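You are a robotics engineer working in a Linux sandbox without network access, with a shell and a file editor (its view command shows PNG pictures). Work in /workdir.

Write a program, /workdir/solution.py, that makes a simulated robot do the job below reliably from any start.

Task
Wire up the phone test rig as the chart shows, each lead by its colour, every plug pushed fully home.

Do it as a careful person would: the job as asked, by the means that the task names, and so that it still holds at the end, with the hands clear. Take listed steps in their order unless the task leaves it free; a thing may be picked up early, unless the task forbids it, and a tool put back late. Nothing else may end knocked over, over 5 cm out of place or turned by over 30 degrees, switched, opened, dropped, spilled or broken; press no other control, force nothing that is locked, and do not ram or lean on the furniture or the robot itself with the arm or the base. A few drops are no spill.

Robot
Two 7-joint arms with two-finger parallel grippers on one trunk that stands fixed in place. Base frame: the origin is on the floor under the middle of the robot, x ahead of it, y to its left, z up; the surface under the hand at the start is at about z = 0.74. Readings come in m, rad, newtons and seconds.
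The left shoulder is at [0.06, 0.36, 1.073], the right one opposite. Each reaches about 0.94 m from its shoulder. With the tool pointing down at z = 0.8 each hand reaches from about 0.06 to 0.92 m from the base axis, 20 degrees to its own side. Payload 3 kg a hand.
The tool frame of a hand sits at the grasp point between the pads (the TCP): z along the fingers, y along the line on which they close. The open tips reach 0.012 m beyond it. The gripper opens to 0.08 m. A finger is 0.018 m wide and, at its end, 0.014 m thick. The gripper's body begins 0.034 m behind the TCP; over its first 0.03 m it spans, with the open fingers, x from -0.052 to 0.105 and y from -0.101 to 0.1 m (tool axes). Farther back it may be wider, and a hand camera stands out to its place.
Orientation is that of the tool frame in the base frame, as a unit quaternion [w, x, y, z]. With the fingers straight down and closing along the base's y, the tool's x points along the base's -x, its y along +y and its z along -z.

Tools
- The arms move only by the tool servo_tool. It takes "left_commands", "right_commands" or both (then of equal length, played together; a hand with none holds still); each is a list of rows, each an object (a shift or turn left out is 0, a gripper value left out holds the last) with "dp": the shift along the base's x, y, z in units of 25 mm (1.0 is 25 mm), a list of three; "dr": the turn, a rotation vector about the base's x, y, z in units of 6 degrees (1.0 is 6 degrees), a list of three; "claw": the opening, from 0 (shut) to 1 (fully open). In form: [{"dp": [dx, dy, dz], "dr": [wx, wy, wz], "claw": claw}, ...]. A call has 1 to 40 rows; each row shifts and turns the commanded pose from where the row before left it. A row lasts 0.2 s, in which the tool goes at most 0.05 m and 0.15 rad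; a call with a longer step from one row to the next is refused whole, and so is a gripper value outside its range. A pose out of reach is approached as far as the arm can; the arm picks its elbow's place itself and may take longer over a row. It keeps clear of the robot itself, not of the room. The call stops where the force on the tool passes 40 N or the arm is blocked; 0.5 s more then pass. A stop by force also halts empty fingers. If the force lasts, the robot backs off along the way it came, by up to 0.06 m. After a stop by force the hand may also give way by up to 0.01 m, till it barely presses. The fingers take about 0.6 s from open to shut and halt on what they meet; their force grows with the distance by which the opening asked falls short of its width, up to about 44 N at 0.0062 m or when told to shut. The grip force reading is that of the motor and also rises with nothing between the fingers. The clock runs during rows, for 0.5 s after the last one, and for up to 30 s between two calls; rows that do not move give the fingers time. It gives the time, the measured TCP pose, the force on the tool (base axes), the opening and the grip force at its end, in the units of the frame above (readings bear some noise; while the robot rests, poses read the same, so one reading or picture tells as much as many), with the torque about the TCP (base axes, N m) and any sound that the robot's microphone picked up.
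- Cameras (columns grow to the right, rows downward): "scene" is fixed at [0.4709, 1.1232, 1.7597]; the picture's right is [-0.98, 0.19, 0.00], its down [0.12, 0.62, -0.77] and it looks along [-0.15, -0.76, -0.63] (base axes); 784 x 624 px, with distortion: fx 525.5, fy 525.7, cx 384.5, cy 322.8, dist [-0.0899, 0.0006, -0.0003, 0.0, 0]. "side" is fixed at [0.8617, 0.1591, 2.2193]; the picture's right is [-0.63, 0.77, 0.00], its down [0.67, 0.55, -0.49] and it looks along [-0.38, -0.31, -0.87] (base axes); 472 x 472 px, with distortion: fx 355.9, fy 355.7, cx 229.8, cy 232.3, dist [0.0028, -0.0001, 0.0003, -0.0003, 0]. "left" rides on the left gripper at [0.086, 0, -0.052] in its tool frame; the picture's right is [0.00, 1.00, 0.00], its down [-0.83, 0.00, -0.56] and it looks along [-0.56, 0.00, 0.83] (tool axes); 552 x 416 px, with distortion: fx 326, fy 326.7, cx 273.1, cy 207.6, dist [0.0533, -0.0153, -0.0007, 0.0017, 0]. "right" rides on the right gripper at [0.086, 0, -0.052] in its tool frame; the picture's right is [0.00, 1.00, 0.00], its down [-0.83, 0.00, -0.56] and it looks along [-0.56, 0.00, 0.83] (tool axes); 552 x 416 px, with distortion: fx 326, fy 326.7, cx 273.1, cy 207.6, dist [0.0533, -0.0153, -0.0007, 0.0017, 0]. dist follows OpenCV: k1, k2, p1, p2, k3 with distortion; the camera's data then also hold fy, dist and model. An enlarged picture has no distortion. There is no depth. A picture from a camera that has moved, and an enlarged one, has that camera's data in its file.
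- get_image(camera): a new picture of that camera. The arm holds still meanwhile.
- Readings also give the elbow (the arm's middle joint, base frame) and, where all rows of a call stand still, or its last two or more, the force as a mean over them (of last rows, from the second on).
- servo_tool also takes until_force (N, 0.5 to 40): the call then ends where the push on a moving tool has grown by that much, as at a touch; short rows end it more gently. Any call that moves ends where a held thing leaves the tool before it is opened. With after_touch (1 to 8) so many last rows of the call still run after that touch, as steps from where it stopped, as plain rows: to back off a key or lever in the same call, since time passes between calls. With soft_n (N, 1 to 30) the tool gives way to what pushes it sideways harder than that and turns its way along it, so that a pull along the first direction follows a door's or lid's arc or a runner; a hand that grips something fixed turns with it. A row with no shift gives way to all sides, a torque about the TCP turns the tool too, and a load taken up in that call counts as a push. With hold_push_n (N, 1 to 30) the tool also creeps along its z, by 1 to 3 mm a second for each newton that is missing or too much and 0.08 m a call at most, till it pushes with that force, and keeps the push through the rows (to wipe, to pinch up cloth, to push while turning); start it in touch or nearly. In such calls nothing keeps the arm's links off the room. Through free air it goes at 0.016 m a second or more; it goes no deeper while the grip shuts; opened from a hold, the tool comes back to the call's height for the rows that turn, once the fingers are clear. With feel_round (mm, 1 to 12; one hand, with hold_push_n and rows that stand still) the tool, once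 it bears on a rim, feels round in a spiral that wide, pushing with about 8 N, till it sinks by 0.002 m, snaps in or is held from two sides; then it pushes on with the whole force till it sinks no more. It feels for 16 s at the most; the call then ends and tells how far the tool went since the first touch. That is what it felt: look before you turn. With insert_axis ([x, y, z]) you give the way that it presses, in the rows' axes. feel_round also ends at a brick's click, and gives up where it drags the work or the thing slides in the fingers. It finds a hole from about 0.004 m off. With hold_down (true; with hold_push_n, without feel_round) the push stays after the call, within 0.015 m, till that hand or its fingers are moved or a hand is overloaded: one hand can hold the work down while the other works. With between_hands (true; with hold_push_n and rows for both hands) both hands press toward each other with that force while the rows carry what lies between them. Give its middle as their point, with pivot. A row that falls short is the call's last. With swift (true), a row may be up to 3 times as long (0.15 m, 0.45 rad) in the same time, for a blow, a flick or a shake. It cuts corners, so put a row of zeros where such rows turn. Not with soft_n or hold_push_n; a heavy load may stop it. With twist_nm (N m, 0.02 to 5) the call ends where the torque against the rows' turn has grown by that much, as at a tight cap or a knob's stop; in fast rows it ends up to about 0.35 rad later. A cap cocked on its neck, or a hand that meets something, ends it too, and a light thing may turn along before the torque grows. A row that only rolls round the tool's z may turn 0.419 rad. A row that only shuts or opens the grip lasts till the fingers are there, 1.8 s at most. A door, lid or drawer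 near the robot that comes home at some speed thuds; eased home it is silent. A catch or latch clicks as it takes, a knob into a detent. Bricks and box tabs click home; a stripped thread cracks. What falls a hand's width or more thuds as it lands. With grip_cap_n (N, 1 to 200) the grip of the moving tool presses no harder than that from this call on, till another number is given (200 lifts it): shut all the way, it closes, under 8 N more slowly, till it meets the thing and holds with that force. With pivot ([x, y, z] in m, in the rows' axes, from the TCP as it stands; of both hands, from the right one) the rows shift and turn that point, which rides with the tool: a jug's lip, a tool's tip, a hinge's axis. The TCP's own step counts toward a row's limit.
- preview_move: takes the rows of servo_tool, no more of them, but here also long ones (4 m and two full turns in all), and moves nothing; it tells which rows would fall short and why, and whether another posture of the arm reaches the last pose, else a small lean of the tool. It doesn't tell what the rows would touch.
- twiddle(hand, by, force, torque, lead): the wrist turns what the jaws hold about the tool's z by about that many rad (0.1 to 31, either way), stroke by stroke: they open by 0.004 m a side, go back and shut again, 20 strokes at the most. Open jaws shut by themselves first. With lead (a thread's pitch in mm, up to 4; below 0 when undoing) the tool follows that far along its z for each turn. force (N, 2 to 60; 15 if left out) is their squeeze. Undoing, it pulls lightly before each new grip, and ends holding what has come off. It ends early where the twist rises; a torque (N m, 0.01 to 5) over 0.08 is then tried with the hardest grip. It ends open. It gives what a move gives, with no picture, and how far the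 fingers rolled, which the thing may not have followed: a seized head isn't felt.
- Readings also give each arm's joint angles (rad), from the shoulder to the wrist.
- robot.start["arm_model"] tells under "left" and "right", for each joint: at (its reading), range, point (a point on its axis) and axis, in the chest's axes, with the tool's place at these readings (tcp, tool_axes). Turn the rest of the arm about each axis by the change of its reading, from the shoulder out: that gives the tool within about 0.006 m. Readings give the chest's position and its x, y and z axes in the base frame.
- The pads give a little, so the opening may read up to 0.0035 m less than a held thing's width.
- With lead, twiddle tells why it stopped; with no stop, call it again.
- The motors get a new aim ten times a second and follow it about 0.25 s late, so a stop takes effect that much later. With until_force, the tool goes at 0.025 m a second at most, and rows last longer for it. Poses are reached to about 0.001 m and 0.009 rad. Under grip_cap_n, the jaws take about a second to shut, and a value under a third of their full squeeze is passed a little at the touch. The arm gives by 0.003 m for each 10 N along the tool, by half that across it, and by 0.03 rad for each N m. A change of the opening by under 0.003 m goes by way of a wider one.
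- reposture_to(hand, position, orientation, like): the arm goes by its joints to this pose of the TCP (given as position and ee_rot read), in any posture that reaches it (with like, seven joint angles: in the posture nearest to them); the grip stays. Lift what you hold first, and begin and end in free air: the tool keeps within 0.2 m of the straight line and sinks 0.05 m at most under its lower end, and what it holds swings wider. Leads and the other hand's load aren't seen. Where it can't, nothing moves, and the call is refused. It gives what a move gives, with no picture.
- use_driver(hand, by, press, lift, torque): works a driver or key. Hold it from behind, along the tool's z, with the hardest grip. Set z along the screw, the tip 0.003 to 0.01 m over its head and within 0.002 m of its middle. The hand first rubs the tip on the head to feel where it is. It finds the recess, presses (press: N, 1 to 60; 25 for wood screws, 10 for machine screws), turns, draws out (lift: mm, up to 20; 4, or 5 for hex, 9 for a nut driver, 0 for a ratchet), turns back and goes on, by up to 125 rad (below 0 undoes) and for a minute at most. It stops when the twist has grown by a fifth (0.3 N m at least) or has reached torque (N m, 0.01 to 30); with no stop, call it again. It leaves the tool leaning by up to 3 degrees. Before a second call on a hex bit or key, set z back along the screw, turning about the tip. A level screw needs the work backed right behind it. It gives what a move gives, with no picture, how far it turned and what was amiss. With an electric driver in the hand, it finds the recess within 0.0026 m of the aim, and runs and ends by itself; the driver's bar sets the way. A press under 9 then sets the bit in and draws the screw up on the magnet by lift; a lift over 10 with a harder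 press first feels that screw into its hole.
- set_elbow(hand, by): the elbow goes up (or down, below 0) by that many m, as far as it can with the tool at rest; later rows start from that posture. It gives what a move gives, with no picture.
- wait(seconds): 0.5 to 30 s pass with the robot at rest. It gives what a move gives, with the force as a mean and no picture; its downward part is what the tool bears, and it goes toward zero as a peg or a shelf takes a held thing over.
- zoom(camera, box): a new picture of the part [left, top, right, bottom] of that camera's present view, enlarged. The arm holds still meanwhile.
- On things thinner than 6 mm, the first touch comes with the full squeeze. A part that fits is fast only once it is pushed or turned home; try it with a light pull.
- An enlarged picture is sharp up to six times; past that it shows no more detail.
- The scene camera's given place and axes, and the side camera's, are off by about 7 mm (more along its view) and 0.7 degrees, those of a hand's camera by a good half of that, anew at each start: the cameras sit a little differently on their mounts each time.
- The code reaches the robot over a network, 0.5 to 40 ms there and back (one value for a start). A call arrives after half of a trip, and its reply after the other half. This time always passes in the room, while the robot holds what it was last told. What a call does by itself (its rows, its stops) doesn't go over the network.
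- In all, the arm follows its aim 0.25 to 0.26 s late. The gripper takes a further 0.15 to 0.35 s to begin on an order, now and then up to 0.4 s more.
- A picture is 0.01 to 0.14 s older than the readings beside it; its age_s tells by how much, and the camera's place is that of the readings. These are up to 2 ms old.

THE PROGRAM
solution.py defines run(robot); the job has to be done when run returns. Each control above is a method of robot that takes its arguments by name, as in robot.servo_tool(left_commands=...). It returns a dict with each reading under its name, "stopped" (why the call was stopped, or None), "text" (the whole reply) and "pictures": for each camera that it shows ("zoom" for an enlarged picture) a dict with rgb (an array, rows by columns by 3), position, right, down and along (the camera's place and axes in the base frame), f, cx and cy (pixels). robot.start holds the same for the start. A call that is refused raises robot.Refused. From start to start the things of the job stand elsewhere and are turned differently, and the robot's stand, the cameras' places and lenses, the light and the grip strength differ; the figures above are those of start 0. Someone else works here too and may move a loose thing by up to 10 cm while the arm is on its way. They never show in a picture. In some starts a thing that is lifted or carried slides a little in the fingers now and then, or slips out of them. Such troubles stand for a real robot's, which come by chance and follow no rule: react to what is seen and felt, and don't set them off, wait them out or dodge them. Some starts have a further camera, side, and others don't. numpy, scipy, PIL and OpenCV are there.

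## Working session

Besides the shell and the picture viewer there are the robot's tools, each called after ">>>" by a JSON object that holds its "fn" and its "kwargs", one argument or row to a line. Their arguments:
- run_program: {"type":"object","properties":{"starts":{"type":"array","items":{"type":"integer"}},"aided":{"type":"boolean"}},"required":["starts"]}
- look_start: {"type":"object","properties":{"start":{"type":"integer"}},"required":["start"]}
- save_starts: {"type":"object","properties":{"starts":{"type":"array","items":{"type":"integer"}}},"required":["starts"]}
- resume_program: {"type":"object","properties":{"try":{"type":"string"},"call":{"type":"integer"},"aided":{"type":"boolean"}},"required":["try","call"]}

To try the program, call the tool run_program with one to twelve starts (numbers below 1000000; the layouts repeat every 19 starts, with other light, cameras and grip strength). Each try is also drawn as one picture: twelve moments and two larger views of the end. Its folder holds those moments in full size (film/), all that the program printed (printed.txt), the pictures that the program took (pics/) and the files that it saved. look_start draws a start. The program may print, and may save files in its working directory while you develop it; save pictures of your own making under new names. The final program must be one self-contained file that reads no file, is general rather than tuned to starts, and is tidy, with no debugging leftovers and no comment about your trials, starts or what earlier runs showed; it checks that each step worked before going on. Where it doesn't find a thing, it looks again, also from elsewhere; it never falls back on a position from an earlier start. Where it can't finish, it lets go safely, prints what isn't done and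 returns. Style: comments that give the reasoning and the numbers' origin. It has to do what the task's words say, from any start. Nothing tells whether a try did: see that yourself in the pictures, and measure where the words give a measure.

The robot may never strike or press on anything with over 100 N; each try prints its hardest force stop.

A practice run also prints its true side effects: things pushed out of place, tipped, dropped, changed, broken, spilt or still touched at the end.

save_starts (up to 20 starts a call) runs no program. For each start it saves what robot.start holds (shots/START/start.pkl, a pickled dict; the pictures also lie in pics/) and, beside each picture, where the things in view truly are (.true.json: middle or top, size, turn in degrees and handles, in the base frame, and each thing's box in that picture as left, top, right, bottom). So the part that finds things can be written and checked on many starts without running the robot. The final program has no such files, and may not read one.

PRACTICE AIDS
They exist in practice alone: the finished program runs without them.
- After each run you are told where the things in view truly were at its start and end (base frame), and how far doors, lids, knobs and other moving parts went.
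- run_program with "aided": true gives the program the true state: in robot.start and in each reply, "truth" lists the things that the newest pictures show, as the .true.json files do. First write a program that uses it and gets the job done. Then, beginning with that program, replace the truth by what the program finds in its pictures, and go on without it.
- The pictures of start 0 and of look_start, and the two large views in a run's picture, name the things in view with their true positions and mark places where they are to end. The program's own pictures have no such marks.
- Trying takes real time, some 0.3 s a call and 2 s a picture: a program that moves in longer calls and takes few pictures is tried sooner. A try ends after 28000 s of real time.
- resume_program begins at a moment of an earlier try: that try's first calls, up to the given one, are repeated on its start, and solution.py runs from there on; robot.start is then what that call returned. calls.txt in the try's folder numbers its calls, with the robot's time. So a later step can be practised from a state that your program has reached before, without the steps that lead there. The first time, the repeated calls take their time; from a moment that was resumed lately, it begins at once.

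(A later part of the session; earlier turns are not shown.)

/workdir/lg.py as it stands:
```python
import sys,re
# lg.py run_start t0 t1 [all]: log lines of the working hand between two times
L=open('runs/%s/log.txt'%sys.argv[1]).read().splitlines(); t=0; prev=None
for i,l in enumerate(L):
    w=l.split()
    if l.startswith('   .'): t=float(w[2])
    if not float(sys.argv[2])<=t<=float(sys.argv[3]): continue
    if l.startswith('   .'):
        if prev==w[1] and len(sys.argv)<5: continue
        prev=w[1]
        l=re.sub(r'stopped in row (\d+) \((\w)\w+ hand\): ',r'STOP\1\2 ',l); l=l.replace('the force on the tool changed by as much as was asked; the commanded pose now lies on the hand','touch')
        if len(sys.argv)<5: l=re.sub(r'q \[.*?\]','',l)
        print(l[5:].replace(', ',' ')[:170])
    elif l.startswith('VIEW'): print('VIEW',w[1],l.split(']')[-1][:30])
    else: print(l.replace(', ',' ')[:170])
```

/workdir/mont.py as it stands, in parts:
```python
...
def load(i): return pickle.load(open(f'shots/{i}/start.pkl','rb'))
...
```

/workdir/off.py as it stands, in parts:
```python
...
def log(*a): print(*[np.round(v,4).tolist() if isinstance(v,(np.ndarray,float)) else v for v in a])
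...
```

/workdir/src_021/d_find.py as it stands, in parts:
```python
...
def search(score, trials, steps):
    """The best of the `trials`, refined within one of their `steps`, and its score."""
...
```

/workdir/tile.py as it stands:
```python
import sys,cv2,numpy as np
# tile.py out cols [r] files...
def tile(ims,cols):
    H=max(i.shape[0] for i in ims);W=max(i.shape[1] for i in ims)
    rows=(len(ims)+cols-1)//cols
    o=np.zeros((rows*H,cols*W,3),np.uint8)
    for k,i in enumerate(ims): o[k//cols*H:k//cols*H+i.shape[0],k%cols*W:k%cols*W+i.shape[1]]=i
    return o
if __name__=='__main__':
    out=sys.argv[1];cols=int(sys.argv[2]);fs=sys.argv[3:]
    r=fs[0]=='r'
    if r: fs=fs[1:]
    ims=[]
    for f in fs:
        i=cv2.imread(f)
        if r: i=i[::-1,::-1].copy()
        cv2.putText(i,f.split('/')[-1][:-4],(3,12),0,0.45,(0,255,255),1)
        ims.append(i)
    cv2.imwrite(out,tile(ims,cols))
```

```bash
cd /workdir && python3 lg.py 021_start47 560 640 all | grep -v VIEW | cut -c1-200 | head -70; grep -n "PULL" runs/021_start47/log.txt runs/021_start49/log.txt runs/021_start54/log.txt | cut -c1-200
```

```text
275 561.3 r [-0.1194 -0.5651 0.1872] e [0.2 1.4 -0.3] F [-0.5 0.3 -0.8] w 0.0795 q [-1.0 1.0 1.4 2.1 -1.4 1.0 -2.1]  
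275 561.3 l [-0.0745 -0.3683 0.1452] e [0.5 -0.7 0.3] F [0.1 0.2 -0.4] w 0.0 q [-0.4 1.1 1.1 1.6 -0.6 0.7 -0.9]  
FOUND white [(0.85 [-0.065 -0.573] 29 'usb-c')]
277 564.7 r [-0.1351 -0.5731 0.098] e [-0.1 0.1 0.5] F [0.2 -0.5 0.3] w 0.0795 q [-1.0 1.1 1.2 2.1 -1.6 0.9 -2.0]  
277 564.7 l [-0.0752 -0.3747 0.145] e [-0.2 -0.5 0.1] F [-0.1 0.2 0.9] w 0.0 q [-0.3 1.1 1.1 1.6 -0.6 0.7 -0.8]  
CLOSE white 0.926 [-0.0657 -0.573] 29.0451 FIXTURE USB grip (7.4 0.017 29 20) False 
279 567.3 r [-0.1191 -0.6475 0.1875] e [0.6 -0.7 0.0] F [-0.1 -0.1 -0.5] w 0.0795 q [-1.2 1.0 1.4 2.2 -1.4 1.0 -2.2]  
279 567.3 l [-0.0759 -0.4477 0.1463] e [-0.9 0.1 1.4] F [0.2 -0.4 0.5] w 0.0 q [-0.2 1.2 1.0 1.4 -0.7 0.7 -0.8]  
281 569.2 r [-0.0542 -0.5523 0.2078] e [1.8 0.1 -0.2] F [-0.2 -0.4 0.1] w 0.0795 q [-0.7 1.1 1.3 1.6 -1.1 1.3 -2.3]  
281 569.2 l [-0.0759 -0.354 0.1446] e [-0.9 -0.6 -0.3] F [0.1 -0.0 -0.6] w 0.0 q [-0.4 1.1 1.1 1.6 -0.6 0.7 -0.9]  
283 571.4 r [-0.0562 -0.7338 0.2068] e [-0.2 -1.4 -1.2] F [-0.1 0.6 0.5] w 0.0795 q [-1.1 1.1 1.4 1.7 -1.1 1.3 -2.6]  
283 571.4 l [-0.0772 -0.5139 0.149] e [1.4 0.1 -0.9] F [0.8 0.3 -0.5] w 0.0 q [0.0 1.2 1.0 1.3 -0.7 0.7 -0.8]  
PULL white 12.5115 [-0.2243 -0.6801 0.011] 54.8935 [-0.2126 -0.8176 0.013] 70.8935 spot -0.1133 -0.654
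285 574.6 r [-0.2259 -0.6792 0.0891] e [-1.5 0.9 -0.9] F [0.3 -0.0 0.9] w 0.0127 q [-1.4 1.2 1.4 2.3 -1.4 1.1 -3.2]  
285 574.6 l [-0.0759 -0.4799 0.1451] e [-0.9 1.2 0.2] F [0.4 -0.6 0.1] w 0.0 q [-0.1 1.2 1.0 1.3 -0.6 0.7 -0.8]  
286 575.9 r [-0.2251 -0.6797 0.0508] e [-0.7 0.4 -0.2] F [-0.7 0.0 -0.4] w 0.0127 q [-1.3 1.2 1.3 2.3 -1.5 1.1 -3.2]  
287 577.0 r [-0.2237 -0.6803 0.052] e [0.7 -0.2 1.0] F [0.4 0.4 -0.7] w 0.0127 q [-1.3 1.2 1.3 2.3 -1.5 1.1 -3.2]  
288 578.1 r [-0.2239 -0.6799 0.051] e [0.5 0.2 0.0] F [0.2 0.3 0.1] w 0.0127 q [-1.3 1.2 1.3 2.3 -1.5 1.1 -3.2]  
289 580.4 r [-0.223 -0.6807 0.0166] e [1.4 -0.6 -0.4] F [0.7 -0.1 -0.1] w 0.0127 q [-1.3 1.2 1.2 2.3 -1.5 1.1 -3.2]  
290 582.1 r [-0.2245 -0.6802 0.0127] e [-0.1 -0.1 1.7] F [-0.3 -0.5 1.1] w 0.0127 q [-1.3 1.2 1.2 2.3 -1.6 1.1 -3.2]  STOP5r the force on the tool changed by as much as w
291 583.2 r [-0.2248 -0.679 0.0128] e [-0.3 1.2 -0.4] F [-0.3 0.1 0.1] w 0.0127 q [-1.3 1.2 1.2 2.3 -1.6 1.1 -3.2]  
292 584.7 r [-0.2248 -0.679 0.0128] e [-0.3 1.2 -0.4] F [0.4 -0.0 0.1] w 0.0024 q [-1.3 1.2 1.2 2.3 -1.6 1.1 -3.2]  
PINCH 0.0024 0.0018
293 591.0 r [-0.2138 -0.7974 0.0248] e [-1.2 20.1 1.8] F [4.1 2.8 0.6] w 0.0021 q [-1.5 1.3 1.2 2.2 -1.5 1.1 -3.7]  
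293 591.0 l [-0.081 -0.5404 0.1513] e [-0.7 3.5 -0.8] F [0.0 0.0 -1.1] w 0.0 q [0.1 1.2 0.9 1.2 -0.8 0.6 -0.8]  
NOTE out of reach
294 592.3 r [-0.2129 -0.7973 0.0157] e [0.9 0.1 -0.3] F [4.5 4.0 0.4] w 0.0021 q [-1.5 1.3 1.2 2.2 -1.6 1.1 -3.6]  
TROUBLE a move of the right hand ended early: out of reach
295 594.6 r [-0.2114 -0.7973 0.0162] e [2.4 0.1 0.2] F [0.7 1.0 1.0] w 0.0102 q [-1.5 1.3 1.2 2.2 -1.6 1.1 -3.7]  
296 596.8 r [-0.2134 -0.7965 0.0438] e [-2.0 0.8 -46.2] F [0.4 -0.3 -0.4] w 0.0102 q [-1.5 1.3 1.3 2.3 -1.5 1.2 -3.6]  
NOTE out of reach
NOTE shake off
297 597.7 r [-0.2066 -0.7973 0.0449] e [-86.6 -0.8 1.1] F [-0.4 -0.1 0.6] w 0.0101 q [-1.5 1.3 1.3 2.2 -1.5 1.2 -3.6]  
297 597.7 l [-0.0808 -0.5414 0.1514] e [-0.5 2.5 -0.7] F [-0.1 -0.5 0.5] w 0.0 q [0.1 1.2 0.9 1.2 -0.8 0.6 -0.8]  
NOTE out of reach
298 599.2 r [-0.2067 -0.7974 0.045] e [-0.1 -0.1 0.1] F [-0.4 0.1 -0.6] w 0.0506 q [-1.5 1.3 1.3 2.2 -1.5 1.2 -3.6]  
299 600.1 r [-0.1984 -0.8006 0.0459] e [-123.4 29.2 1.1] F [0.9 -0.0 0.0] w 0.0506 q [-1.5 1.3 1.3 2.2 -1.5 1.2 -3.6]  
299 600.1 l [-0.0807 -0.5424 0.1525] e [-0.4 1.5 0.4] F [0.8 -0.8 -0.4] w 0.0 q [0.1 1.2 0.9 1.2 -0.8 0.6 -0.8]  
NOTE out of reach
300 602.2 r [-0.2047 -0.7623 0.0425] e [-1.1 0.8 -0.3] F [-0.2 -0.5 -0.2] w 0.0506 q [-1.5 1.3 1.3 2.2 -1.6 1.2 -3.6]  
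300 602.2 l [-0.08 -0.5347 0.1522] e [0.3 0.3 0.1] F [0.6 0.6 0.0] w 0.0 q [0.1 1.2 0.9 1.2 -0.8 0.6 -0.8]  
301 605.1 r [-0.154 -0.7834 0.0421] e [-34.0 13.1 -1.7] F [-0.3 0.2 -0.1] w 0.0506 q [-1.4 1.3 1.3 2.1 -1.5 1.2 -3.6]  
301 605.1 l [-0.0797 -0.5415 0.1514] e [0.6 2.4 -0.7] F [-0.4 0.0 -0.5] w 0.0 q [0.1 1.2 0.9 1.2 -0.8 0.6 -0.8]  
NOTE out of reach
302 607.2 r [-0.1548 -0.7854 0.0727] e [-0.8 -2.0 -17.3] F [0.5 0.1 -0.1] w 0.0506 q [-1.4 1.4 1.4 2.1 -1.5 1.3 -3.6]  
NOTE out of reach
NOTE shake off
303 608.2 r [-0.1504 -0.7862 0.0725] e [-30.4 -0.8 2.5] F [0.3 -0.8 -0.7] w 0.0506 q [-1.4 1.4 1.4 2.1 -1.5 1.3 -3.6]  
303 608.2 l [-0.081 -0.5431 0.1523] e [-0.7 0.8 0.2] F [-0.8 -0.5 0.2] w 0.0 q [0.1 1.2 0.9 1.2 -0.8 0.6 -0.8]  
NOTE out of reach
304 609.3 r [-0.1504 -0.7862 0.0726] e [0.0 0.0 0.1] F [-0.4 1.0 1.2] w 0.0506 q [-1.4 1.4 1.4 2.1 -1.5 1.3 -3.6]  
305 612.6 r [-0.2024 -0.7502 0.0691] e [0.6 0.5 0.8] F [0.2 -0.5 0.3] w 0.0506 q [-1.5 1.4 1.4 2.3 -1.6 1.3 -3.5]  
305 612.6 l [-0.0787 -0.5321 0.1505] e [-0.1 0.2 0.6] F [-0.0 -0.1 -0.5] w 0.0 q [0.1 1.2 1.0 1.2 -0.7 0.7 -0.8]  
306 615.7 r [-0.1458 -0.7808 0.0704] e [-70.8 39.3 -1.3] F [-0.2 0.0 0.3] w 0.0506 q [-1.4 1.4 1.4 2.1 -1.6 1.3 -3.6]  
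306 615.7 l [-0.0799 -0.5382 0.1513] e [0.4 5.7 -0.8] F [-0.2 -0.2 0.3] w 0.0 q [0.1 1.2 0.9 1.2 -0.7 0.6 -0.8]  
NOTE out of reach
307 616.6 r [-0.1424 -0.7829 0.0703] e [-22.4 2.5 0.3] F [0.2 -1.3 -0.9] w 0.0506 q [-1.4 1.4 1.4 2.0 -1.5 1.3 -3.6]  
307 616.6 l [-0.0798 -0.5413 0.1504] e [0.5 2.6 -1.7] F [-0.5 0.1 -1.2] w 0.0 q [0.1 1.2 0.9 1.2 -0.7 0.6 -0.8]  
NOTE out of reach
308 618.3 r [-0.1426 -0.7834 0.0902] e [-0.2 -0.5 0.2] F [0.3 0.4 0.3] w 0.0506 q [-1.4 1.5 1.4 2.1 -1.6 1.4 -3.6]  
309 620.2 r [-0.1426 -0.7834 0.0902] e [-0.2 -0.5 0.2] F [-0.9 -0.5 0.6] w 0.0002 q [-1.4 1.5 1.4 2.1 -1.6 1.4 -3.6]  
FINGERS 0.08 0.0002
===== white 3 620.2
311 623.2 r [-0.1202 -0.6533 0.188] e [-0.6 0.7 0.5] F [0.9 0.3 0.2] w 0.0802 q [-1.3 1.3 1.6 2.2 -1.6 1.3 -2.2]  
311 623.2 l [-0.0749 -0.4549 0.1451] e [0.1 0.1 0.2] F [0.1 0.4 0.0] w 0.0 q [-0.1 1.2 1.0 1.4 -0.6 0.7 -0.8]  
ELBOW right 0.2783 [-1.3 1.3 1.6 2.2 -1.6 1.3 -2.2] [-1.2 0.8 1.3 2.2 -1.2 0.8 -2.3] 624.8
FOUND white [(0.59 [-0.149 -0.615] 73 'usb-c')]
313 628.8 r [-0.2192 -0.6157 0.0961] e [-0.3 -0.9 -1.4] F [0.2 -0.0 0.1] w 0.0802 q [-1.1 0.7 1.2 2.4 -1.5 0.6 -1.9]  
313 628.8 l [-0.0757 -0.4153 0.1441] e [-0.7 0.5 -0.8] F [0.6 0.4 -0.8] w 0.0 q [-0.2 1.1 1.0 1.5 -0.6 0.7 -0.8]  
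CLOSE white 0.9315 [-0.1477 -0.6144] 76.4324 FIXTURE USB grip (3.6 0.0278 -84 0) False 
runs/021_start47/log.txt:235:PULL red 2.0878 [-0.1054, -0.056, 0.0129] 21.7228 [-0.1526, -0.0748, 0.013] 21.7228 spot -0.1078 -0.0569
runs/021_start47/log.txt:397:PULL white 3.1518 [-0.1456, -0.5727, 0.011] 48.0426 [-0.2039, -0.6037, 0.013] 28.0426 spot -0.1565 -0.5665
runs/021_start47/log.txt:449:PULL white 12.5115 [-0.2243, -0.6801, 0.011] 54.8935 [-0.2126, -0.8176, 0.013] 70.8935 spot -0.1133 -0.654
runs/021_start47/log.txt:581:PULL black 4.6819 [-0.167, -0.0215, 0.011] -17.2804 [-0.2768, 0.0621, 0.013] -37.2804 spot -0.1524 0.0175
runs/021_start47/log.txt:679:PULL green 2.9372 [-0.1489, -0.2918, 0.011] 39.8863 [-0.218, -0.3495, 0.013] 39.8863 spot -0.1577 -0.2994
runs/021_start47/log.txt:793:PULL blue 12.6301 [-0.1183, -0.4577, 0.011] -3.3826 [-0.193, -0.48, 0.013] 16.6174 spot -0.1163 -0.4657
runs/021_start49/log.txt:79:PULL red 23.0854 [-0.2097, -0.0681, 0.011] -24.1149 [-0.2152, -0.0144, 0.013] -72.1149 spot -0.1896 -0.0551
runs/021_start49/log.txt:233:PULL black 1.5634 [-0.1811, 0.0121, 0.011] -5.3992 [-0.219, 0.0301, 0.013] -25.3992 spot -0.1843 0.0198
runs/021_start49/log.txt:302:PULL black 4.0516 [-0.1877, 0.011, 0.011] -5.1127 [-0.2174, 0.0408, 0.013] -45.1127 spot -0.1789 0.0235
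runs/021_start49/log.txt:392:PULL green 7.9966 [-0.232, -0.1818, 0.011] 76.8285 [-0.2005, -0.0475, 0.013] 76.8285 spot -0.1303 -0.2285
runs/021_start49/log.txt:504:PULL blue 3.6522 [-0.1721, -0.4168, 0.011] -19.5408 [-0.2795, -0.3787, 0.013] -19.5408 spot -0.1613 -0.393
runs/021_start49/log.txt:587:PULL white 2.6558 [-0.2429, -0.5668, 0.011] 12.4085 [-0.2612, -0.5905, 0.013] 52.4085 spot -0.1999 -0.5643
runs/021_start49/log.txt:673:PULL white 3.666 [-0.2489, -0.562, 0.011] -101.5171 [-0.2597, -0.6149, 0.013] -101.5171 spot -0.2006 -0.5425
runs/021_start49/log.txt:796:PULL orange 2.2034 [-0.0918, -0.7208, 0.0129] 7.2003 [-0.178, -0.7317, 0.013] 7.2003 spot -0.136 -0.7268
runs/021_start49/log.txt:873:PULL purple 9.3877 [-0.2219, -0.5425, 0.011] 9.7967 [-0.2215, -0.4165, 0.013] -90.2033 spot -0.1182 -0.5897
runs/021_start49/log.txt:973:PULL red 18.1978 [-0.1995, -0.0769, 0.011] -24.6869 [-0.2226, -0.0281, 0.013] -64.6869 spot -0.1992 -0.0558
runs/021_start49/log.txt:1019:PULL black 1.4543 [-0.0858, 0.044, 0.011] 9.1102 [-0.1273, 0.0374, 0.013] 9.1102 spot -0.0856 0.0441
runs/021_start49/log.txt:1083:PULL red 14.2079 [-0.2587, -0.0641, 0.0162] -34.9681 [-0.2055, 0.0501, 0.013] -82.9681 spot -0.1906 -0.0472
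runs/021_start49/log.txt:1179:PULL red 9.0889 [-0.1902, -0.0416, 0.011] -52.9824 [-0.188, 0.0004, 0.013] -68.9824 spot -0.1793 -0.0344
runs/021_start49/log.txt:1401:PULL red 6.635 [-0.1537, -0.0048, 0.018] -57.9265 [-0.2626, 0.08, 0.013] -37.9265 spot -0.1713 -0.0418
runs/021_start54/log.txt:125:PULL red 5.3282 [-0.2022, -0.0803, 0.011] 0.9743 [-0.2721, -0.0562, 0.0154] -19.0257 spot -0.1985 -0.0671
runs/021_start54/log.txt:322:PULL yellow 1.617 [-0.1063, -0.2139, 0.011] -27.8992 [-0.154, -0.1886, 0.013] -27.8992 spot -0.122 -0.2056
runs/021_start54/log.txt:388:PULL green 5.5979 [-0.2254, -0.2458, 0.011] -4.3965 [-0.2354, -0.1443, 0.013] -84.3965 spot -0.1276 -0.2315
runs/021_start54/log.txt:422:PULL green 10.1416 [-0.2376, -0.1793, 0.011] -36.253 [-0.2225, -0.0421, 0.013] -84.253 spot -0.1817 -0.1531
runs/021_start54/log.txt:465:PULL green 11.5875 [-0.2231, 0.0114, 0.011] 89.2713 [-0.0869, 0.0336, 0.013] 9.2713 spot -0.1718 -0.1181
runs/021_start54/log.txt:674:PULL white 2.2789 [-0.1366, -0.557, 0.011] 46.0189 [-0.1851, -0.5807, 0.013] 26.0189 spot -0.1556 -0.56
runs/021_start54/log.txt:705:PULL white 3.2981 [-0.1468, -0.5722, 0.011] 50.6985 [-0.1829, -0.5936, 0.013] 30.6985 spot -0.1424 -0.558
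runs/021_start54/log.txt:752:PULL white 6.7709 [-0.0983, -0.5827, 0.011] 35.5901 [-0.1761, -0.5767, 0.013] -4.4099 spot -0.135 -0.5698
runs/021_start54/log.txt:800:PULL white 4.5908 [-0.1403, -0.5549, 0.011] 52.0225 [-0.1861, -0.5835, 0.013] 32.0225 spot -0.1586 -0.56
runs/021_start54/log.txt:924:PULL orange 7.0384 [-0.2183, -0.7508, 0.0124] 56.4303 [-0.253, -0.8896, 0.0149] 68.4303 spot -0.1538 -0.7662
runs/021_start54/log.txt:987:PULL orange 3.8976 [-0.1813, -0.7716, 0.011] -114.7001 [-0.2089, -0.8315, 0.013] -114.7001 spot -0.1794 -0.7721
runs/021_start54/log.txt:1030:PULL orange 4.5678 [-0.1853, -0.7826, 0.011] -114.0449 [-0.2395, -0.8387, 0.013] -134.0449 spot -0.1939 -0.7749
```

```bash
cd /workdir && for s in 54 49 40 42; do grep -n -B3 -A3 "limit" runs/021_start$s/log.txt | grep -v VIEW | sed 's/q \[.*\] //' | cut -c1-230; echo; done | head -90; python3 - <<'E'
import pickle,glob
f=sorted(glob.glob('shots/*/start.pkl'))[0]
s=pickle.load(open(f,'rb'))
for j in s['arm_model']['right']['joints'] if 'joints' in s['arm_model']['right'] else s['arm_model']['right']: print(j if not isinstance(j,dict) else j.get('range'))
E
```

```text
391-   . 243 508.7 l [-0.2246, -0.2462, 0.051] e [0.8, -0.4, 0.0] F [0.2, 0.6, 0.0] w 0.0133  
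392-   . 244 509.8 l [-0.2255, -0.2463, 0.051] e [-0.1, -0.5, 0.0] F [-0.6, 0.0, 1.0] w 0.0133  
393-   . 245 512.1 l [-0.2253, -0.2456, 0.0174] e [0.1, 0.2, 0.4] F [0.9, 0.1, 0.9] w 0.0133  
394:   . 246 513.7 l [-0.2254, -0.2461, 0.0121] e [0.0, -0.3, 1.1] F [0.1, 0.2, 0.0] w 0.0133  stopped in row 6 (left hand): the force on the tool passed its limit at 40 N (the readings are from after the stop); the commanded pose
395-   . 247 514.8 l [-0.2265, -0.246, 0.0123] e [-1.1, 0.1, -0.3] F [0.4, -0.6, -0.7] w 0.0133  
396-   . 248 516.3 l [-0.2265, -0.2461, 0.0123] e [-1.1, 0.0, -0.3] F [1.1, -0.0, -0.4] w 0.0031  
397-PINCH 0.0031 0.0013
--
677-   . 421 916.9 r [-0.1364, -0.5573, 0.051] e [0.2, -0.3, 0.0] F [1.6, 0.1, 0.2] w 0.0123  
678-   . 422 919.2 r [-0.1371, -0.5553, 0.017] e [-0.5, 1.7, 0.0] F [0.2, -0.8, -0.3] w 0.0123  
679-   . 423 921.0 r [-0.1364, -0.5562, 0.0122] e [0.2, 0.8, 1.2] F [1.1, 2.7, 2.0] w 0.0124  
680:   . 424 921.9 r [-0.1374, -0.5572, 0.0124] e [-0.8, -0.2, 1.4] F [0.1, -0.0, -0.3] w 0.0101  stopped in row 1 (right hand): the force on the tool passed its limit at 40 N (the readings are from after the stop); the commanded 
681-PINCH 0.0101 0.0014
682-   . 425 925.3 r [-0.1839, -0.5809, 0.0224] e [1.3, -0.1, -0.6] F [-0.7, -0.2, -0.1] w 0.0101  
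683-   . 425 925.3 l [-0.076, -0.3808, 0.1451] e [-1.0, 1.0, 0.2] F [1.3, 0.3, -0.8] w 0.0002  
--
927-   . 577 1212.9 r [-0.2183, -0.7517, 0.0513] e [0.0, -0.9, -1.0] F [-0.4, -0.6, 0.5] w 0.0131  
928-   . 578 1214.0 r [-0.2182, -0.7506, 0.0524] e [0.1, 0.2, 0.1] F [0.2, -0.4, -0.4] w 0.0131  
929-   . 579 1216.4 r [-0.2196, -0.7506, 0.018] e [-1.3, 0.2, -0.3] F [-0.6, -0.1, -0.3] w 0.0131  
930:   . 580 1218.2 r [-0.2177, -0.7504, 0.0137] e [0.6, 0.4, 1.4] F [-0.4, 0.1, -0.1] w 0.0131  stopped in row 5 (right hand): the force on the tool passed its limit at 40 N (the readings are from after the stop); the commanded p
931-   . 581 1219.3 r [-0.2178, -0.7504, 0.0137] e [-0.1, 0.0, -0.5] F [0.0, 0.4, 1.0] w 0.0131  
932-   . 582 1220.8 r [-0.2178, -0.7504, 0.0137] e [-0.1, 0.0, -0.5] F [0.2, 1.0, -0.1] w 0.0033  
933-PINCH 0.0033 0.0014
--
993-   . 613 1289.5 r [-0.1813, -0.7716, 0.0171] e [0.1, -0.0, 0.1] F [-0.1, -0.4, 0.7] w 0.0125  
994-   . 614 1291.3 r [-0.1813, -0.7719, 0.0121] e [0.1, -0.3, 1.1] F [1.1, -0.1, 0.4] w 0.0125  stopped in row 6 (right hand): the force on the tool changed by as much as was asked; the commanded pose now lies on the row's line, 
995-   . 615 1292.4 r [-0.1813, -0.7719, 0.0121] e [0.0, 0.0, -0.5] F [-0.7, -0.2, -0.2] w 0.0125  
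996:   . 616 1293.4 r [-0.182, -0.7714, 0.0127] e [-0.7, 0.5, 0.1] F [-0.3, 0.1, 0.5] w 0.003  stopped in row 1 (right hand): the force on the tool passed its limit at 40 N (the readings are from after the stop); the commanded pos
997-PINCH 0.003 0.0017
998-   . 617 1297.3 r [-0.2087, -0.832, 0.0231] e [0.2, -0.4, 0.1] F [0.8, 0.4, 1.4] w 0.0084  
999-   . 617 1297.3 l [-0.0754, -0.5725, 0.1456] e [-0.4, 0.5, 0.7] F [0.8, 0.4, 0.2] w 0.0002  

589-   . 357 735.1 l [-0.0745, -0.3664, 0.1447] e [0.5, 1.5, -0.3] F [0.9, 0.7, 0.4] w 0.0  
590-   . 358 736.7 r [-0.2427, -0.5669, 0.0518] e [0.2, -0.1, 0.8] F [0.2, 0.3, -0.2] w 0.0124  
591-   . 359 739.0 r [-0.2438, -0.5668, 0.0171] e [-0.9, -0.0, 0.1] F [0.6, -0.2, 0.1] w 0.0124  
592:   . 360 740.5 r [-0.2428, -0.5674, 0.0133] e [0.1, -0.6, 2.3] F [0.5, -0.4, 0.5] w 0.0124  stopped in row 5 (right hand): the force on the tool passed its limit at 40 N (the readings are from after the stop); the commanded po
593-   . 361 741.7 r [-0.2428, -0.5674, 0.0134] e [0.0, 0.0, -0.4] F [0.1, 0.3, -0.5] w 0.0124  
594-   . 362 743.2 r [-0.2428, -0.5674, 0.0134] e [0.0, 0.0, -0.4] F [0.0, 0.0, -0.4] w 0.0023  
595-PINCH 0.0023 0.0024

953-   . 597 1349.3 r [-0.2659, -0.6363, 0.0512] e [1.0, -0.6, 0.2] F [-0.5, 0.9, 0.2] w 0.0135  
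954-   . 598 1350.4 r [-0.2669, -0.6358, 0.0512] e [0.0, -0.1, 0.2] F [0.2, 0.5, 0.1] w 0.0135  
955-   . 599 1352.7 r [-0.2673, -0.6356, 0.0171] e [-0.4, 0.1, 0.1] F [0.1, 0.3, -0.2] w 0.0135  
956:   . 600 1354.4 r [-0.2671, -0.6368, 0.0124] e [-0.2, -1.1, 1.4] F [0.5, 0.5, 0.2] w 0.0135  stopped in row 6 (right hand): the force on the tool passed its limit at 40 N (the readings are from after the stop); the commanded p
957-   . 601 1355.5 r [-0.2671, -0.6367, 0.0126] e [0.0, 0.1, -0.3] F [0.4, 0.0, -0.2] w 0.0135  
958-   . 602 1357.1 r [-0.2671, -0.6367, 0.0126] e [0.0, 0.1, -0.3] F [-0.1, -0.1, 0.2] w 0.0029  
959-PINCH 0.0029 0.0016

935-   . 545 1220.0 r [-0.0388, -0.4472, 0.0231] e [0.0, -0.2, 1.1] F [-1.0, -0.5, 1.3] w 0.0273  
936-   . 546 1221.3 r [-0.039, -0.4474, 0.0165] e [-0.2, -0.4, 0.5] F [-0.8, -1.2, 2.5] w 0.0273  
937-   . 547 1222.5 r [-0.039, -0.4475, 0.0166] e [0.0, -0.1, -0.4] F [-0.9, -0.4, 1.6] w 0.0273  
938:   . 548 1223.7 r [-0.043, -0.4446, 0.0201] e [-4.0, 2.9, 3.1] F [-4.0, 0.1, 5.0] w 0.0016  stopped in row 1 (right hand): the force on the tool passed its limit at 40 N (the readings are from after the stop); the commanded po
939-TROUBLE the fingers closed to 0.0016 m on the white plug
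940-   . 549 1226.6 r [-0.044, -0.4442, 0.021] e [-1.0, 0.4, 0.9] F [-1.3, -1.0, 1.5] w 0.0093  
941-   . 550 1230.4 r [-0.0413, -0.4455, 0.0889] e [2.7, -1.3, -1.1] F [0.8, -0.9, -0.1] w 0.0092  

at
range
point
axis
slides
tcp
tool_axes
```

```bash
cd /workdir && ls runs/021_start54; grep -rhi "hardest" runs/*/*.txt 2>/dev/null | cut -c1-160 | sort | uniq -c | sort -rn | head; python3 - <<'E'
import pickle,glob
f=sorted(glob.glob('shots/*/start.pkl'))[0]
s=pickle.load(open(f,'rb'))
print(s['arm_model']['right']['range'])
E
python3 sh.py 021_start54:905:905c 021_start49:320c:345c:425c:720c:960c 021_start50:200c
```

```text
calls.txt
film
film.png
log.txt
pics
printed.txt
solution.py
      1 stops so far: 1, the hardest at 40 N
      1 pull l 93.1 [0.6886, 0.2336, 0.7918] e [-0.4  0.4  0.6] [20.  1.  1.] F [-0.5, -0.3, -0.7] w 0.0002 34.2  [('stops so far', '1, the hardest at 40 N')]
      1 pull l 91.9 [0.6903, 0.2337, 0.7912] e [0.3 0.5 0. ] [20.  1.  1.] F [-0.2, -0.8, 0.0] w 0.0002 33.9  [('stops so far', '1, the hardest at 40 N')]
      1 pull l 90.8 [0.6913, 0.2334, 0.7911] e [ 0.3  0.2 -0.1] [20.  1.  1.] F [0.0, -0.4, 0.8] w 0.0002 34.2  [('stops so far', '1, the hardest at 40 N')]
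      1 pull l 89.6 [0.6923, 0.2332, 0.7909] e [ 0.3  0.  -0.3] [20.  1.  1.] F [0.2, -0.2, -0.5] w 0.0002 34.7  [('stops so far', '1, the hardest at 40 N')]
      1 pull l 88.5 [0.6933, 0.2331, 0.7911] e [ 0.3 -0.1 -0.1] [20.  1.  1.] F [0.6, -0.3, 0.5] w 0.0002 34.0  [('stops so far', '1, the hardest at 40 N')]
      1 pull l 87.3 [0.6944, 0.2339, 0.7911] e [ 0.4  0.7 -0.1] [20.  1.  1.] F [0.3, -0.8, -0.5] w 0.0002 33.5  [('stops so far', '1, the hardest at 40 N')]
      1 pull l 86.2 [0.6951, 0.2327, 0.7919] e [ 0.1 -0.5  0.7] [20.  1.  1.] F [0.1, 0.5, 0.1] w 0.0002 33.8  [('stops so far', '1, the hardest at 40 N')]
      1 pull l 85.0 [0.6966, 0.2334, 0.7909] e [ 0.6  0.2 -0.3] [20.  1.  1.] F [-0.2, 0.1, -0.6] w 0.0002 34.3  [('stops so far', '1, the hardest at 40 N')]
      1 pull l 83.8 [0.6966, 0.2335, 0.791] e [-0.4  0.3 -0.2] [20.  1.  1.] F [0.6, -0.2, -0.2] w 0.0002 33.9  [('stops so far', '1, the hardest at 40 N')]
[[-2.86234, 2.86234], [-1.72788, 1.72788], [-2.86234, 2.86234], [0.10472, 3.03687], [-2.86234, 2.86234], [-0.57596, 3.12414], [-3.64774, 2.07694]]
```

View /workdir/v/a.png

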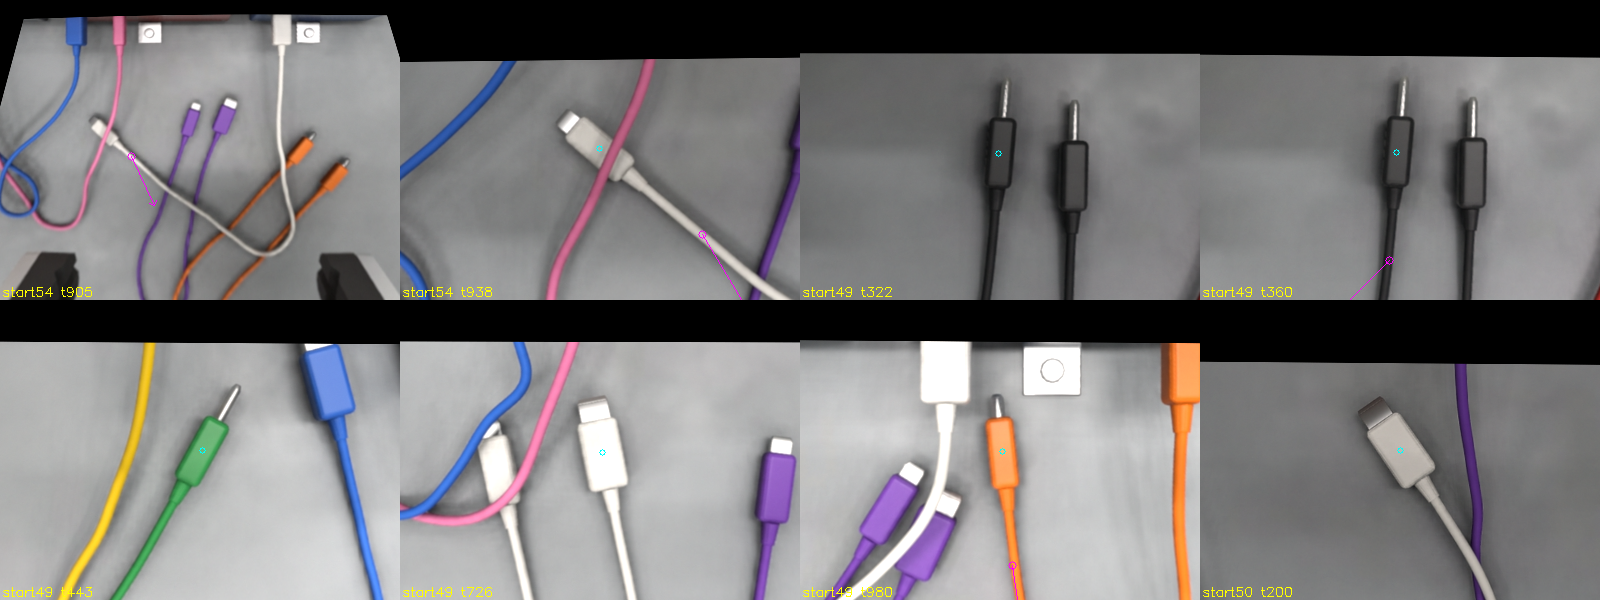

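```bash
cd /workdir && for d in runs/021_start*; do echo $d; grep -h "^calib" $d/log.txt | tail -1 | cut -c1-260; grep -h "^INSERT" $d/log.txt | grep snap | awk '{h=($4=="left"||$4=="right")?$4:$5; s[h]=$0} END{for(h in s) print "   ",s[h]}' | cut -c1-140; done
```

```text
runs/021_start39
calib [9, 6, 6, 6, 7, 9, 6, 6, 7, 7] 0.0869 [-0.3326, 3.4202, 0.691, -1.2662, -0.599, 1.7998, 0.2343, 10.4184, 11.5071, -6.6397, 5.04, 2.7224, 4.1805, 8.4994, -2.4345, -0.27]
    INSERT PROGRAMMER UART left 18 off [-0.6, 0.2, -0.2] drift [-1.3, 0.4, 0.2] ['snap'] 785.4
    INSERT FIXTURE USB right 18 off [0.8, 0.1, 1.2] drift [-0.0, 0.7, -0.3] ['snap'] 965.9
runs/021_start40
calib [9, 6, 5, 6, 6, 5, 6, 6, 7, 5] 0.0918 [-2.1097, 3.7984, 0.0189, -0.9903, 0.6639, 4.7217, 2.3575, 1.3001, -0.5214, 2.9225, 5.3787, -1.1164, 2.6543, -0.9854, -8.8022, -8.741]
    INSERT FIXTURE BATT left 18 off [-0.9, -0.1, 0.2] drift [-0.8, -0.2, 0.1] ['snap'] 916.1
    INSERT HUB 12V right 18 off [0.8, 0.1, -0.8] drift [0.5, 0.1, -1.0] ['snap'] 1535.2
runs/021_start41
calib [9, 6, 6, 6, 7, 6, 6, 6, 7, 7] 0.0873 [0.3447, 3.6565, 0.302, 0.0733, 2.4311, 0.4566, 4.1526, -7.1542, 2.0993, -7.4917, 1.4504, 1.315, 2.7644, -0.9698, 7.1608, -2.2558]
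    INSERT METER V left 18 off [-0.4, 0.3, 0.4] drift [-0.1, 0.2, 0.4] ['snap'] 575.0
    INSERT HUB 2 right 18 off [-0.7, 0.1, 1.1] drift [0.2, 0.5, 1.0] ['snap'] 1057.7
runs/021_start42
calib [9, 6, 6, 6, 6, 10, 6, 6, 6, 6] 0.1091 [-6.6169, -4.9999, -1.1237, -1.2531, 0.8071, -1.0242, -9.3056, -0.6857, -3.8501, -5.8637, -0.8503, -1.4883, 2.9656, 5.9269, -3.8293, 6.4302]
    INSERT FIXTURE TEST left 18 off [1.0, 1.1, 0.5] drift [-0.7, 0.4, 0.8] ['snap'] 652.2
    INSERT FIXTURE USB right 18 off [-0.1, 1.1, 0.4] drift [-0.2, 0.9, 0.6] ['snap'] 1350.5
runs/021_start44
calib [9, 6, 6, 6, 7, 8, 6, 6, 7, 7] 0.095 [0.3763, 0.566, 0.1213, 0.2891, -1.6801, -0.972, 4.3262, -0.0864, -7.3023, -6.9382, 0.4596, 1.6772, 6.3969, -6.659, 6.7335, -3.3347]
    INSERT FIXTURE GND left 18 off [0.1, -0.7, 0.3] drift [0.1, -0.6, 0.0] ['snap'] 756.6
    INSERT PROGRAMMER UART right 18 off [-0.2, -0.5, -0.0] drift [0.1, -0.6, -0.1] ['snap'] 910.8
runs/021_start47
calib [9, 6, 5, 6, 6, 9, 6, 6, 7, 7] 0.0568 [-7.7421, -0.7277, -0.4304, 0.3111, -5.2975, 0.0951, 0.0975, 10.8136, 0.1273, -1.2642, -5.0167, -1.7882, 10.5863, -2.3063, 2.4824, 3.8014]
    INSERT METER V left 18 off [-0.8, 0.1, 0.5] drift [-0.4, 0.5, -0.0] ['snap'] 939.1
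    INSERT HUB 1 right 18 off [0.1, 0.5, 0.5] drift [0.2, 0.5, 0.6] ['snap'] 1204.2
runs/021_start49
calib [8, 6, 6, 6, 7, 4, 4, 3, 6, 5] 0.1998 [-0.7598, -2.6012, -0.7516, -2.0556, -2.1135, 3.9202, -2.9246, 16.1325, -2.4232, -0.8333, 1.931, -4.2468, -2.8444, 0.6068, -7.1813, 0.1512]
    INSERT METER A left 18 off [-2.7, 0.5, 0.1] drift [-2.5, 0.5, -0.3] ['snap'] 1879.1
    INSERT FIXTURE BATT right 18 off [-1.2, 0.3, 0.2] drift [-0.3, 0.5, 0.2] ['snap'] 1930.6
runs/021_start50
calib [9, 6, 4, 6, 6, 10, 6, 5, 6, 6] 0.0836 [-12.8958, -3.6672, -0.2991, 1.0489, 2.0755, 3.4745, -0.6394, 2.9958, -4.2714, -2.8329, -0.1597, 2.1201, 0.897, -1.8229, -6.8547, 0.3635]
    INSERT METER V left 18 off [-0.2, -0.3, 0.6] drift [-0.3, -0.4, 0.2] ['snap'] 1035.3
    INSERT PROGRAMMER UART right 18 off [-0.1, -0.4, -0.1] drift [-0.3, -0.4, -0.0] ['snap'] 1221.7
runs/021_start51
calib [9, 6, 6, 6, 6, 8, 6, 6, 7, 7] 0.0797 [-9.6744, -0.447, -0.0384, -0.0775, -1.6862, -3.0018, 5.6309, 1.1729, 2.5874, 6.1406, -1.0339, -5.1457, 3.1869, -4.5849, -3.3496, -3.3121]
    INSERT FIXTURE GND left 18 off [-0.4, -0.1, 1.0] drift [-0.4, 0.3, 0.6] ['snap'] 904.9
    INSERT PROGRAMMER 12V right 18 off [0.4, 0.2, 0.0] drift [0.1, 0.4, 0.3] ['snap'] 993.7
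runs/021_start53
calib [8, 6, 6, 6, 6, 5, 6, 6, 7, 5] 0.161 [0.7535, -6.4558, 0.0136, -3.1579, -2.6569, 3.7612, 6.2147, 12.5929, -7.1841, -3.792, -3.4684, -1.3601, 4.2876, -4.936, -3.5212, 3.1773]
    INSERT FIXTURE BATT left 18 off [-1.2, 0.3, 1.0] drift [-1.7, 0.2, 0.6] ['snap'] 710.0
    INSERT HUB 1 right 18 off [0.2, 0.5, -0.4] drift [-0.2, 0.4, 0.1] ['snap'] 1016.8
runs/021_start54
calib [10, 6, 6, 6, 7, 4, 4, 3, 7, 5] 0.0771 [-0.3427, 1.6803, 0.1667, 0.5325, -3.4539, 1.8153, -4.4442, -3.8622, 2.3445, 4.6407, 0.8202, 4.5938, -0.1148, 10.3957, 12.7574, -5.2676]
    INSERT FIXTURE GND left 18 off [-1.9, 0.1, 0.2] drift [-1.4, -0.1, 0.1] ['snap'] 846.3
    INSERT FIXTURE USB right 18 off [-0.4, 0.3, 0.3] drift [-1.1, 0.2, 0.5] ['snap'] 1475.5
runs/021_start56
calib [9, 6, 6, 6, 7, 9, 7, 6, 7, 7] 0.0957 [-1.1263, -4.6225, -0.4663, 0.7175, -5.7394, -7.6676, -7.2075, 6.0743, 9.5776, 4.3524, 0.7088, 0.3613, -3.6389, -2.77, -1.4389, -2.8533]
    INSERT FIXTURE GND left 18 off [-0.1, 0.2, 0.5] drift [-0.2, 0.4, 0.2] ['snap'] 682.0
    INSERT PROGRAMMER 12V right 18 off [-0.4, 0.6, 0.6] drift [-0.1, 0.5, 0.8] ['snap'] 904.8
```

```bash
cd /workdir && cat off.py; python3 - <<'E'
import glob,re,numpy as np
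for d in sorted(glob.glob('runs/021_start*')):
    L=open(d+'/log.txt').read().splitlines()
    C=[l for l in L if l.startswith('CHECK')][-18:]
    v=np.array([[float(x) for x in re.search(r'\[(.*)\]',l).group(1).split(',')] for l in C])
    print(d[-2:], 'left',np.median(v[:9],0).round(1),'right',np.median(v[9:],0).round(1))
E
```

```text
# offline helpers
import glob,json,re,sys
for f in sorted(glob.glob('/workdir/src/[a-z]_*.py')): exec(compile(open(f).read(),f,'exec'))
def log(*a): print(*[np.round(v,4).tolist() if isinstance(v,(np.ndarray,float)) else v for v in a])
from dev import loadpic,save
from tile import tile
def pv(v): return Pose(v[:3],turned(v[3:6]))
def views(run):
    run=glob.glob(f'/workdir/runs/{run}')[0]
    L=[l for l in open(run+'/log.txt') if l.startswith(('VIEW','SHOT'))]
    fs=[f for f in sorted(glob.glob(run+'/pics/*.png'),key=lambda f:int(f.split('/')[-1].split('_')[0])) if not f.split('/')[-1].startswith('000')]
    if not any(l.startswith('SHOT') for l in L): fs=fs[10:]
    out=[]
    for l,f in zip(L,fs):
        if l.startswith('SHOT'): continue
        a,b=[np.array(json.loads(x)) for x in re.findall(r'\[.*?\]',l)[:2]]
        out.append(Lazy(f,l.split()[2],a,b,l))
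    return out
class Lazy:
    def __init__(s,f,hand,a,b,l): s.f,s.hand,s.a,s.b,s.l=f,hand,a,b,l; s.name=f.split('/')[-1][:-4]; s.tag=l.strip().split(']')[-1].strip()
    def get(s):
        v=View(loadpic(s.f),pv(s.a),s.a[6:9]); v.name=s.name; v.hand=s.hand; v.other=pv(s.b[:6]); v.tool=pv(s.b[6:]); return v
def u8(x): return np.clip(x,0,255).astype(np.uint8)
KIND_OF=dict(black=['banana'],red=['banana'],yellow=['banana'],green=['banana'],blue=['uart'],pink=['audio'],white=['usb-a','usb-c'],purple=['usb-a','usb-c'],orange=['barrel'])
def draw(m,found,sc=1):
    im=cv2.resize(u8(m.rgb*np.where(m.seen,1,.4)[...,None]),None,fx=sc,fy=sc,interpolation=cv2.INTER_CUBIC)
    for p in found:
        w=KINDS[p.kind].width/2; t=.014+KINDS[p.kind].tip
        q=placed([*p.place,p.heading],np.array([[-.014,-w],[.014,-w],[.014,0],[t,0],[.014,0],[.014,w],[-.014,w]]))[0]
        px=topx(m,q,sc)
        cv2.polylines(im,[(px*8).astype(np.int32)],True,(0,255,255),1,cv2.LINE_AA,3)
        cv2.putText(im,'%d'%(p.score*100),tuple(int(v) for v in px[0]+[0,12]),0,.4,(255,255,0),1)
    return im
def topx(m,q,sc=1): return (((m.corner-q)/m.step+.5)*sc-.5)[...,::-1]
39 left [-0.3  0.   0.3] right [-1.  -0.2 -0.3]
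40 left [ 0.8 -0.7  0. ] right [ 0.2 -1.  -0.3]
41 left [0.3 0.2 0. ] right [0.  0.8 0. ]
42 left [ 0.8  0.7 -0.3] right [ 1.3  0.2 -0.3]
44 left [ 0.8 -0.7  0.3] right [1.3 0.3 0. ]
47 left [1.8 0.  0. ] right [-0.3  0.5  0. ]
49 left [ 0.3 -1.2  0.3] right [-0.8 -2.5 -0.3]
50 left [ 1.2 -0.2  0.3] right [ 0.2 -0.3  0. ]
51 left [ 1.8 -0.3  0. ] right [ 0.7  0.  -0.3]
53 left [ 0.8 -0.5  0.3] right [-0.2 -0.2 -0.3]
54 left [1.5 0.2 0.3] right [0.2 0.  0. ]
56 left [1.5 0.3 0.3] right [ 0.2 -0.3 -0.3]
```

```bash
cd /workdir && grep -h "^calib\|^rough\|^FRAME" runs/021_start49/log.txt runs/021_start53/log.txt | cut -c1-250; ls runs/021_start49/pics | head -40 | tr '\n' ' '; ls t*.py | tr '\n' ' '; grep -l calibrate t*.py; cat dev.py | head -30
```

```text
rough [0.716, 0.296, 0.74] [0.9968000054359436, 0.8776000142097473, 0.689300000667572]
calib [8, 6, 6, 6, 7, 5, 5, 4, 5, 5] 0.3426 [-1.4989, -2.8028, -0.5066, -0.8723, -1.354, 2.8177, -3.3477, 11.5116, -5.6541, -2.7619, 1.8241, -3.7323, -2.7682, 2.9003, -7.6465, -2.1118]
calib [8, 6, 6, 6, 6, 4, 4, 4, 6, 5] 0.2537 [-0.9365, -3.059, -0.5667, -1.765, -2.343, 3.9853, -3.0482, 15.6748, -3.2668, -2.0608, 1.6236, -4.061, -2.8498, 1.2372, -7.6944, -0.5832]
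calib [8, 6, 6, 6, 7, 4, 4, 3, 6, 5] 0.1998 [-0.7598, -2.6012, -0.7516, -2.0556, -2.1135, 3.9202, -2.9246, 16.1325, -2.4232, -0.8333, 1.931, -4.2468, -2.8444, 0.6068, -7.1813, 0.1512]
FRAME [0.7152, 0.2934, 0.7392] -0.0021 0.1998
rough [0.764, 0.35, 0.74] [0.989799976348877, 0.9226999878883362, 0.8684999942779541]
calib [8, 6, 6, 6, 7, 5, 6, 6, 7, 5] 0.2811 [0.1878, -6.5883, -0.3545, -1.9409, -2.9909, 2.4053, 6.4558, 8.6745, -6.3069, -4.9003, -3.9348, -0.6784, 4.6215, -1.3457, -2.2076, 2.946]
calib [8, 6, 6, 6, 6, 5, 6, 6, 7, 5] 0.2174 [0.7077, -6.704, -0.2984, -3.0282, -3.2283, 3.4567, 6.4045, 12.0549, -5.8598, -3.8674, -3.7835, -1.1931, 4.5353, -3.4985, -3.296, 3.5081]
calib [8, 6, 6, 6, 6, 5, 6, 6, 7, 5] 0.161 [0.7535, -6.4558, 0.0136, -3.1579, -2.6569, 3.7612, 6.2147, 12.5929, -7.1841, -3.792, -3.4684, -1.3601, 4.2876, -4.936, -3.5212, 3.1773]
FRAME [0.7648, 0.3435, 0.74] -0.0032 0.161
000_left.json 000_left.png 000_right.json 000_right.png 000_scene.json 000_scene.png 000_side.json 000_side.png 005_left.json 005_left.png 006_right.json 006_right.png 008_left.json 008_left.png 009_right.json 009_right.png 012_left.json 012_left.png 013_right.json 013_right.png 015_left.json 015_left.png 016_right.json 016_right.png 018_left.json 018_left.png 019_right.json 019_right.png 022_right.json 022_right.png 024_right.json 024_right.png 026_right.json 026_right.png 029_left.json 029_left.png 031_right.json 031_right.png 034_right.json 034_right.png t1.py t10.py t11.py t12.py t13.py t14.py t15.py t16.py t17.py t18.py t19.py t2.py t20.py t21.py t22.py t23.py t24.py t25.py t26.py t27.py t28.py t29.py t3.py t30.py t31.py t32.py t33.py t34.py t4.py t5.py t6.py t7.py t8.py t8b.py t9.py tile.py t1.py
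import json,cv2,numpy as np,glob
from tile import tile
def loadpic(f):
    f=f.replace('.png','').replace('.json','')
    d=json.load(open(f+'.json')); d={k:(np.array(v) if isinstance(v,list) else v) for k,v in d.items()}
    d['rgb']=cv2.imread(f+'.png')[:,:,::-1].copy(); d['name']=f.split('/')[-1]
    return d
def proj(p,X):
    X=np.asarray(X,float)-p['position']
    x,y,z=X@p['right'],X@p['down'],X@p['along']
    x=x/z;y=y/z
    if 'dist' in p:
        k1,k2,p1,p2,k3=p['dist'];r=x*x+y*y;g=1+k1*r+k2*r*r+k3*r**3
        x,y=x*g+2*p1*x*y+p2*(r+2*x*x),y*g+p1*(r+2*y*y)+2*p2*x*y
    return np.stack([p['f']*x+p['cx'],p.get('fy',p['f'])*y+p['cy']],-1)
def rect(p,o,u,v,w,h):
    g=np.asarray(o)+np.arange(w)[None,:,None]*np.asarray(u)+np.arange(h)[:,None,None]*np.asarray(v)
    m=proj(p,g).astype(np.float32)
    return cv2.remap(p['rgb'],m[...,0],m[...,1],cv2.INTER_CUBIC)
def save(n,im): cv2.imwrite(n,np.ascontiguousarray(im[:,:,::-1]) if im.ndim==3 else im)
from scipy.spatial.transform import Rotation as Rot
def corr(p,c):
    q=dict(p); R=np.array([p['right'],p['down'],p['along']]).T
    R=Rot.from_matrix(R).as_matrix()
    q['position']=p['position']+R@c[:3]; R=R@Rot.from_rotvec(c[3:]).as_matrix()
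    q['right'],q['down'],q['along']=R.T; return q
C0={'left': np.array([  1.1,  -2.3,  -3.7, -10.4,  -4.2,   6.8])/1e3, 'right': np.array([ 3.7, -0.3,  1.6, -0.3,  3.3,  4.3])/1e3}
```

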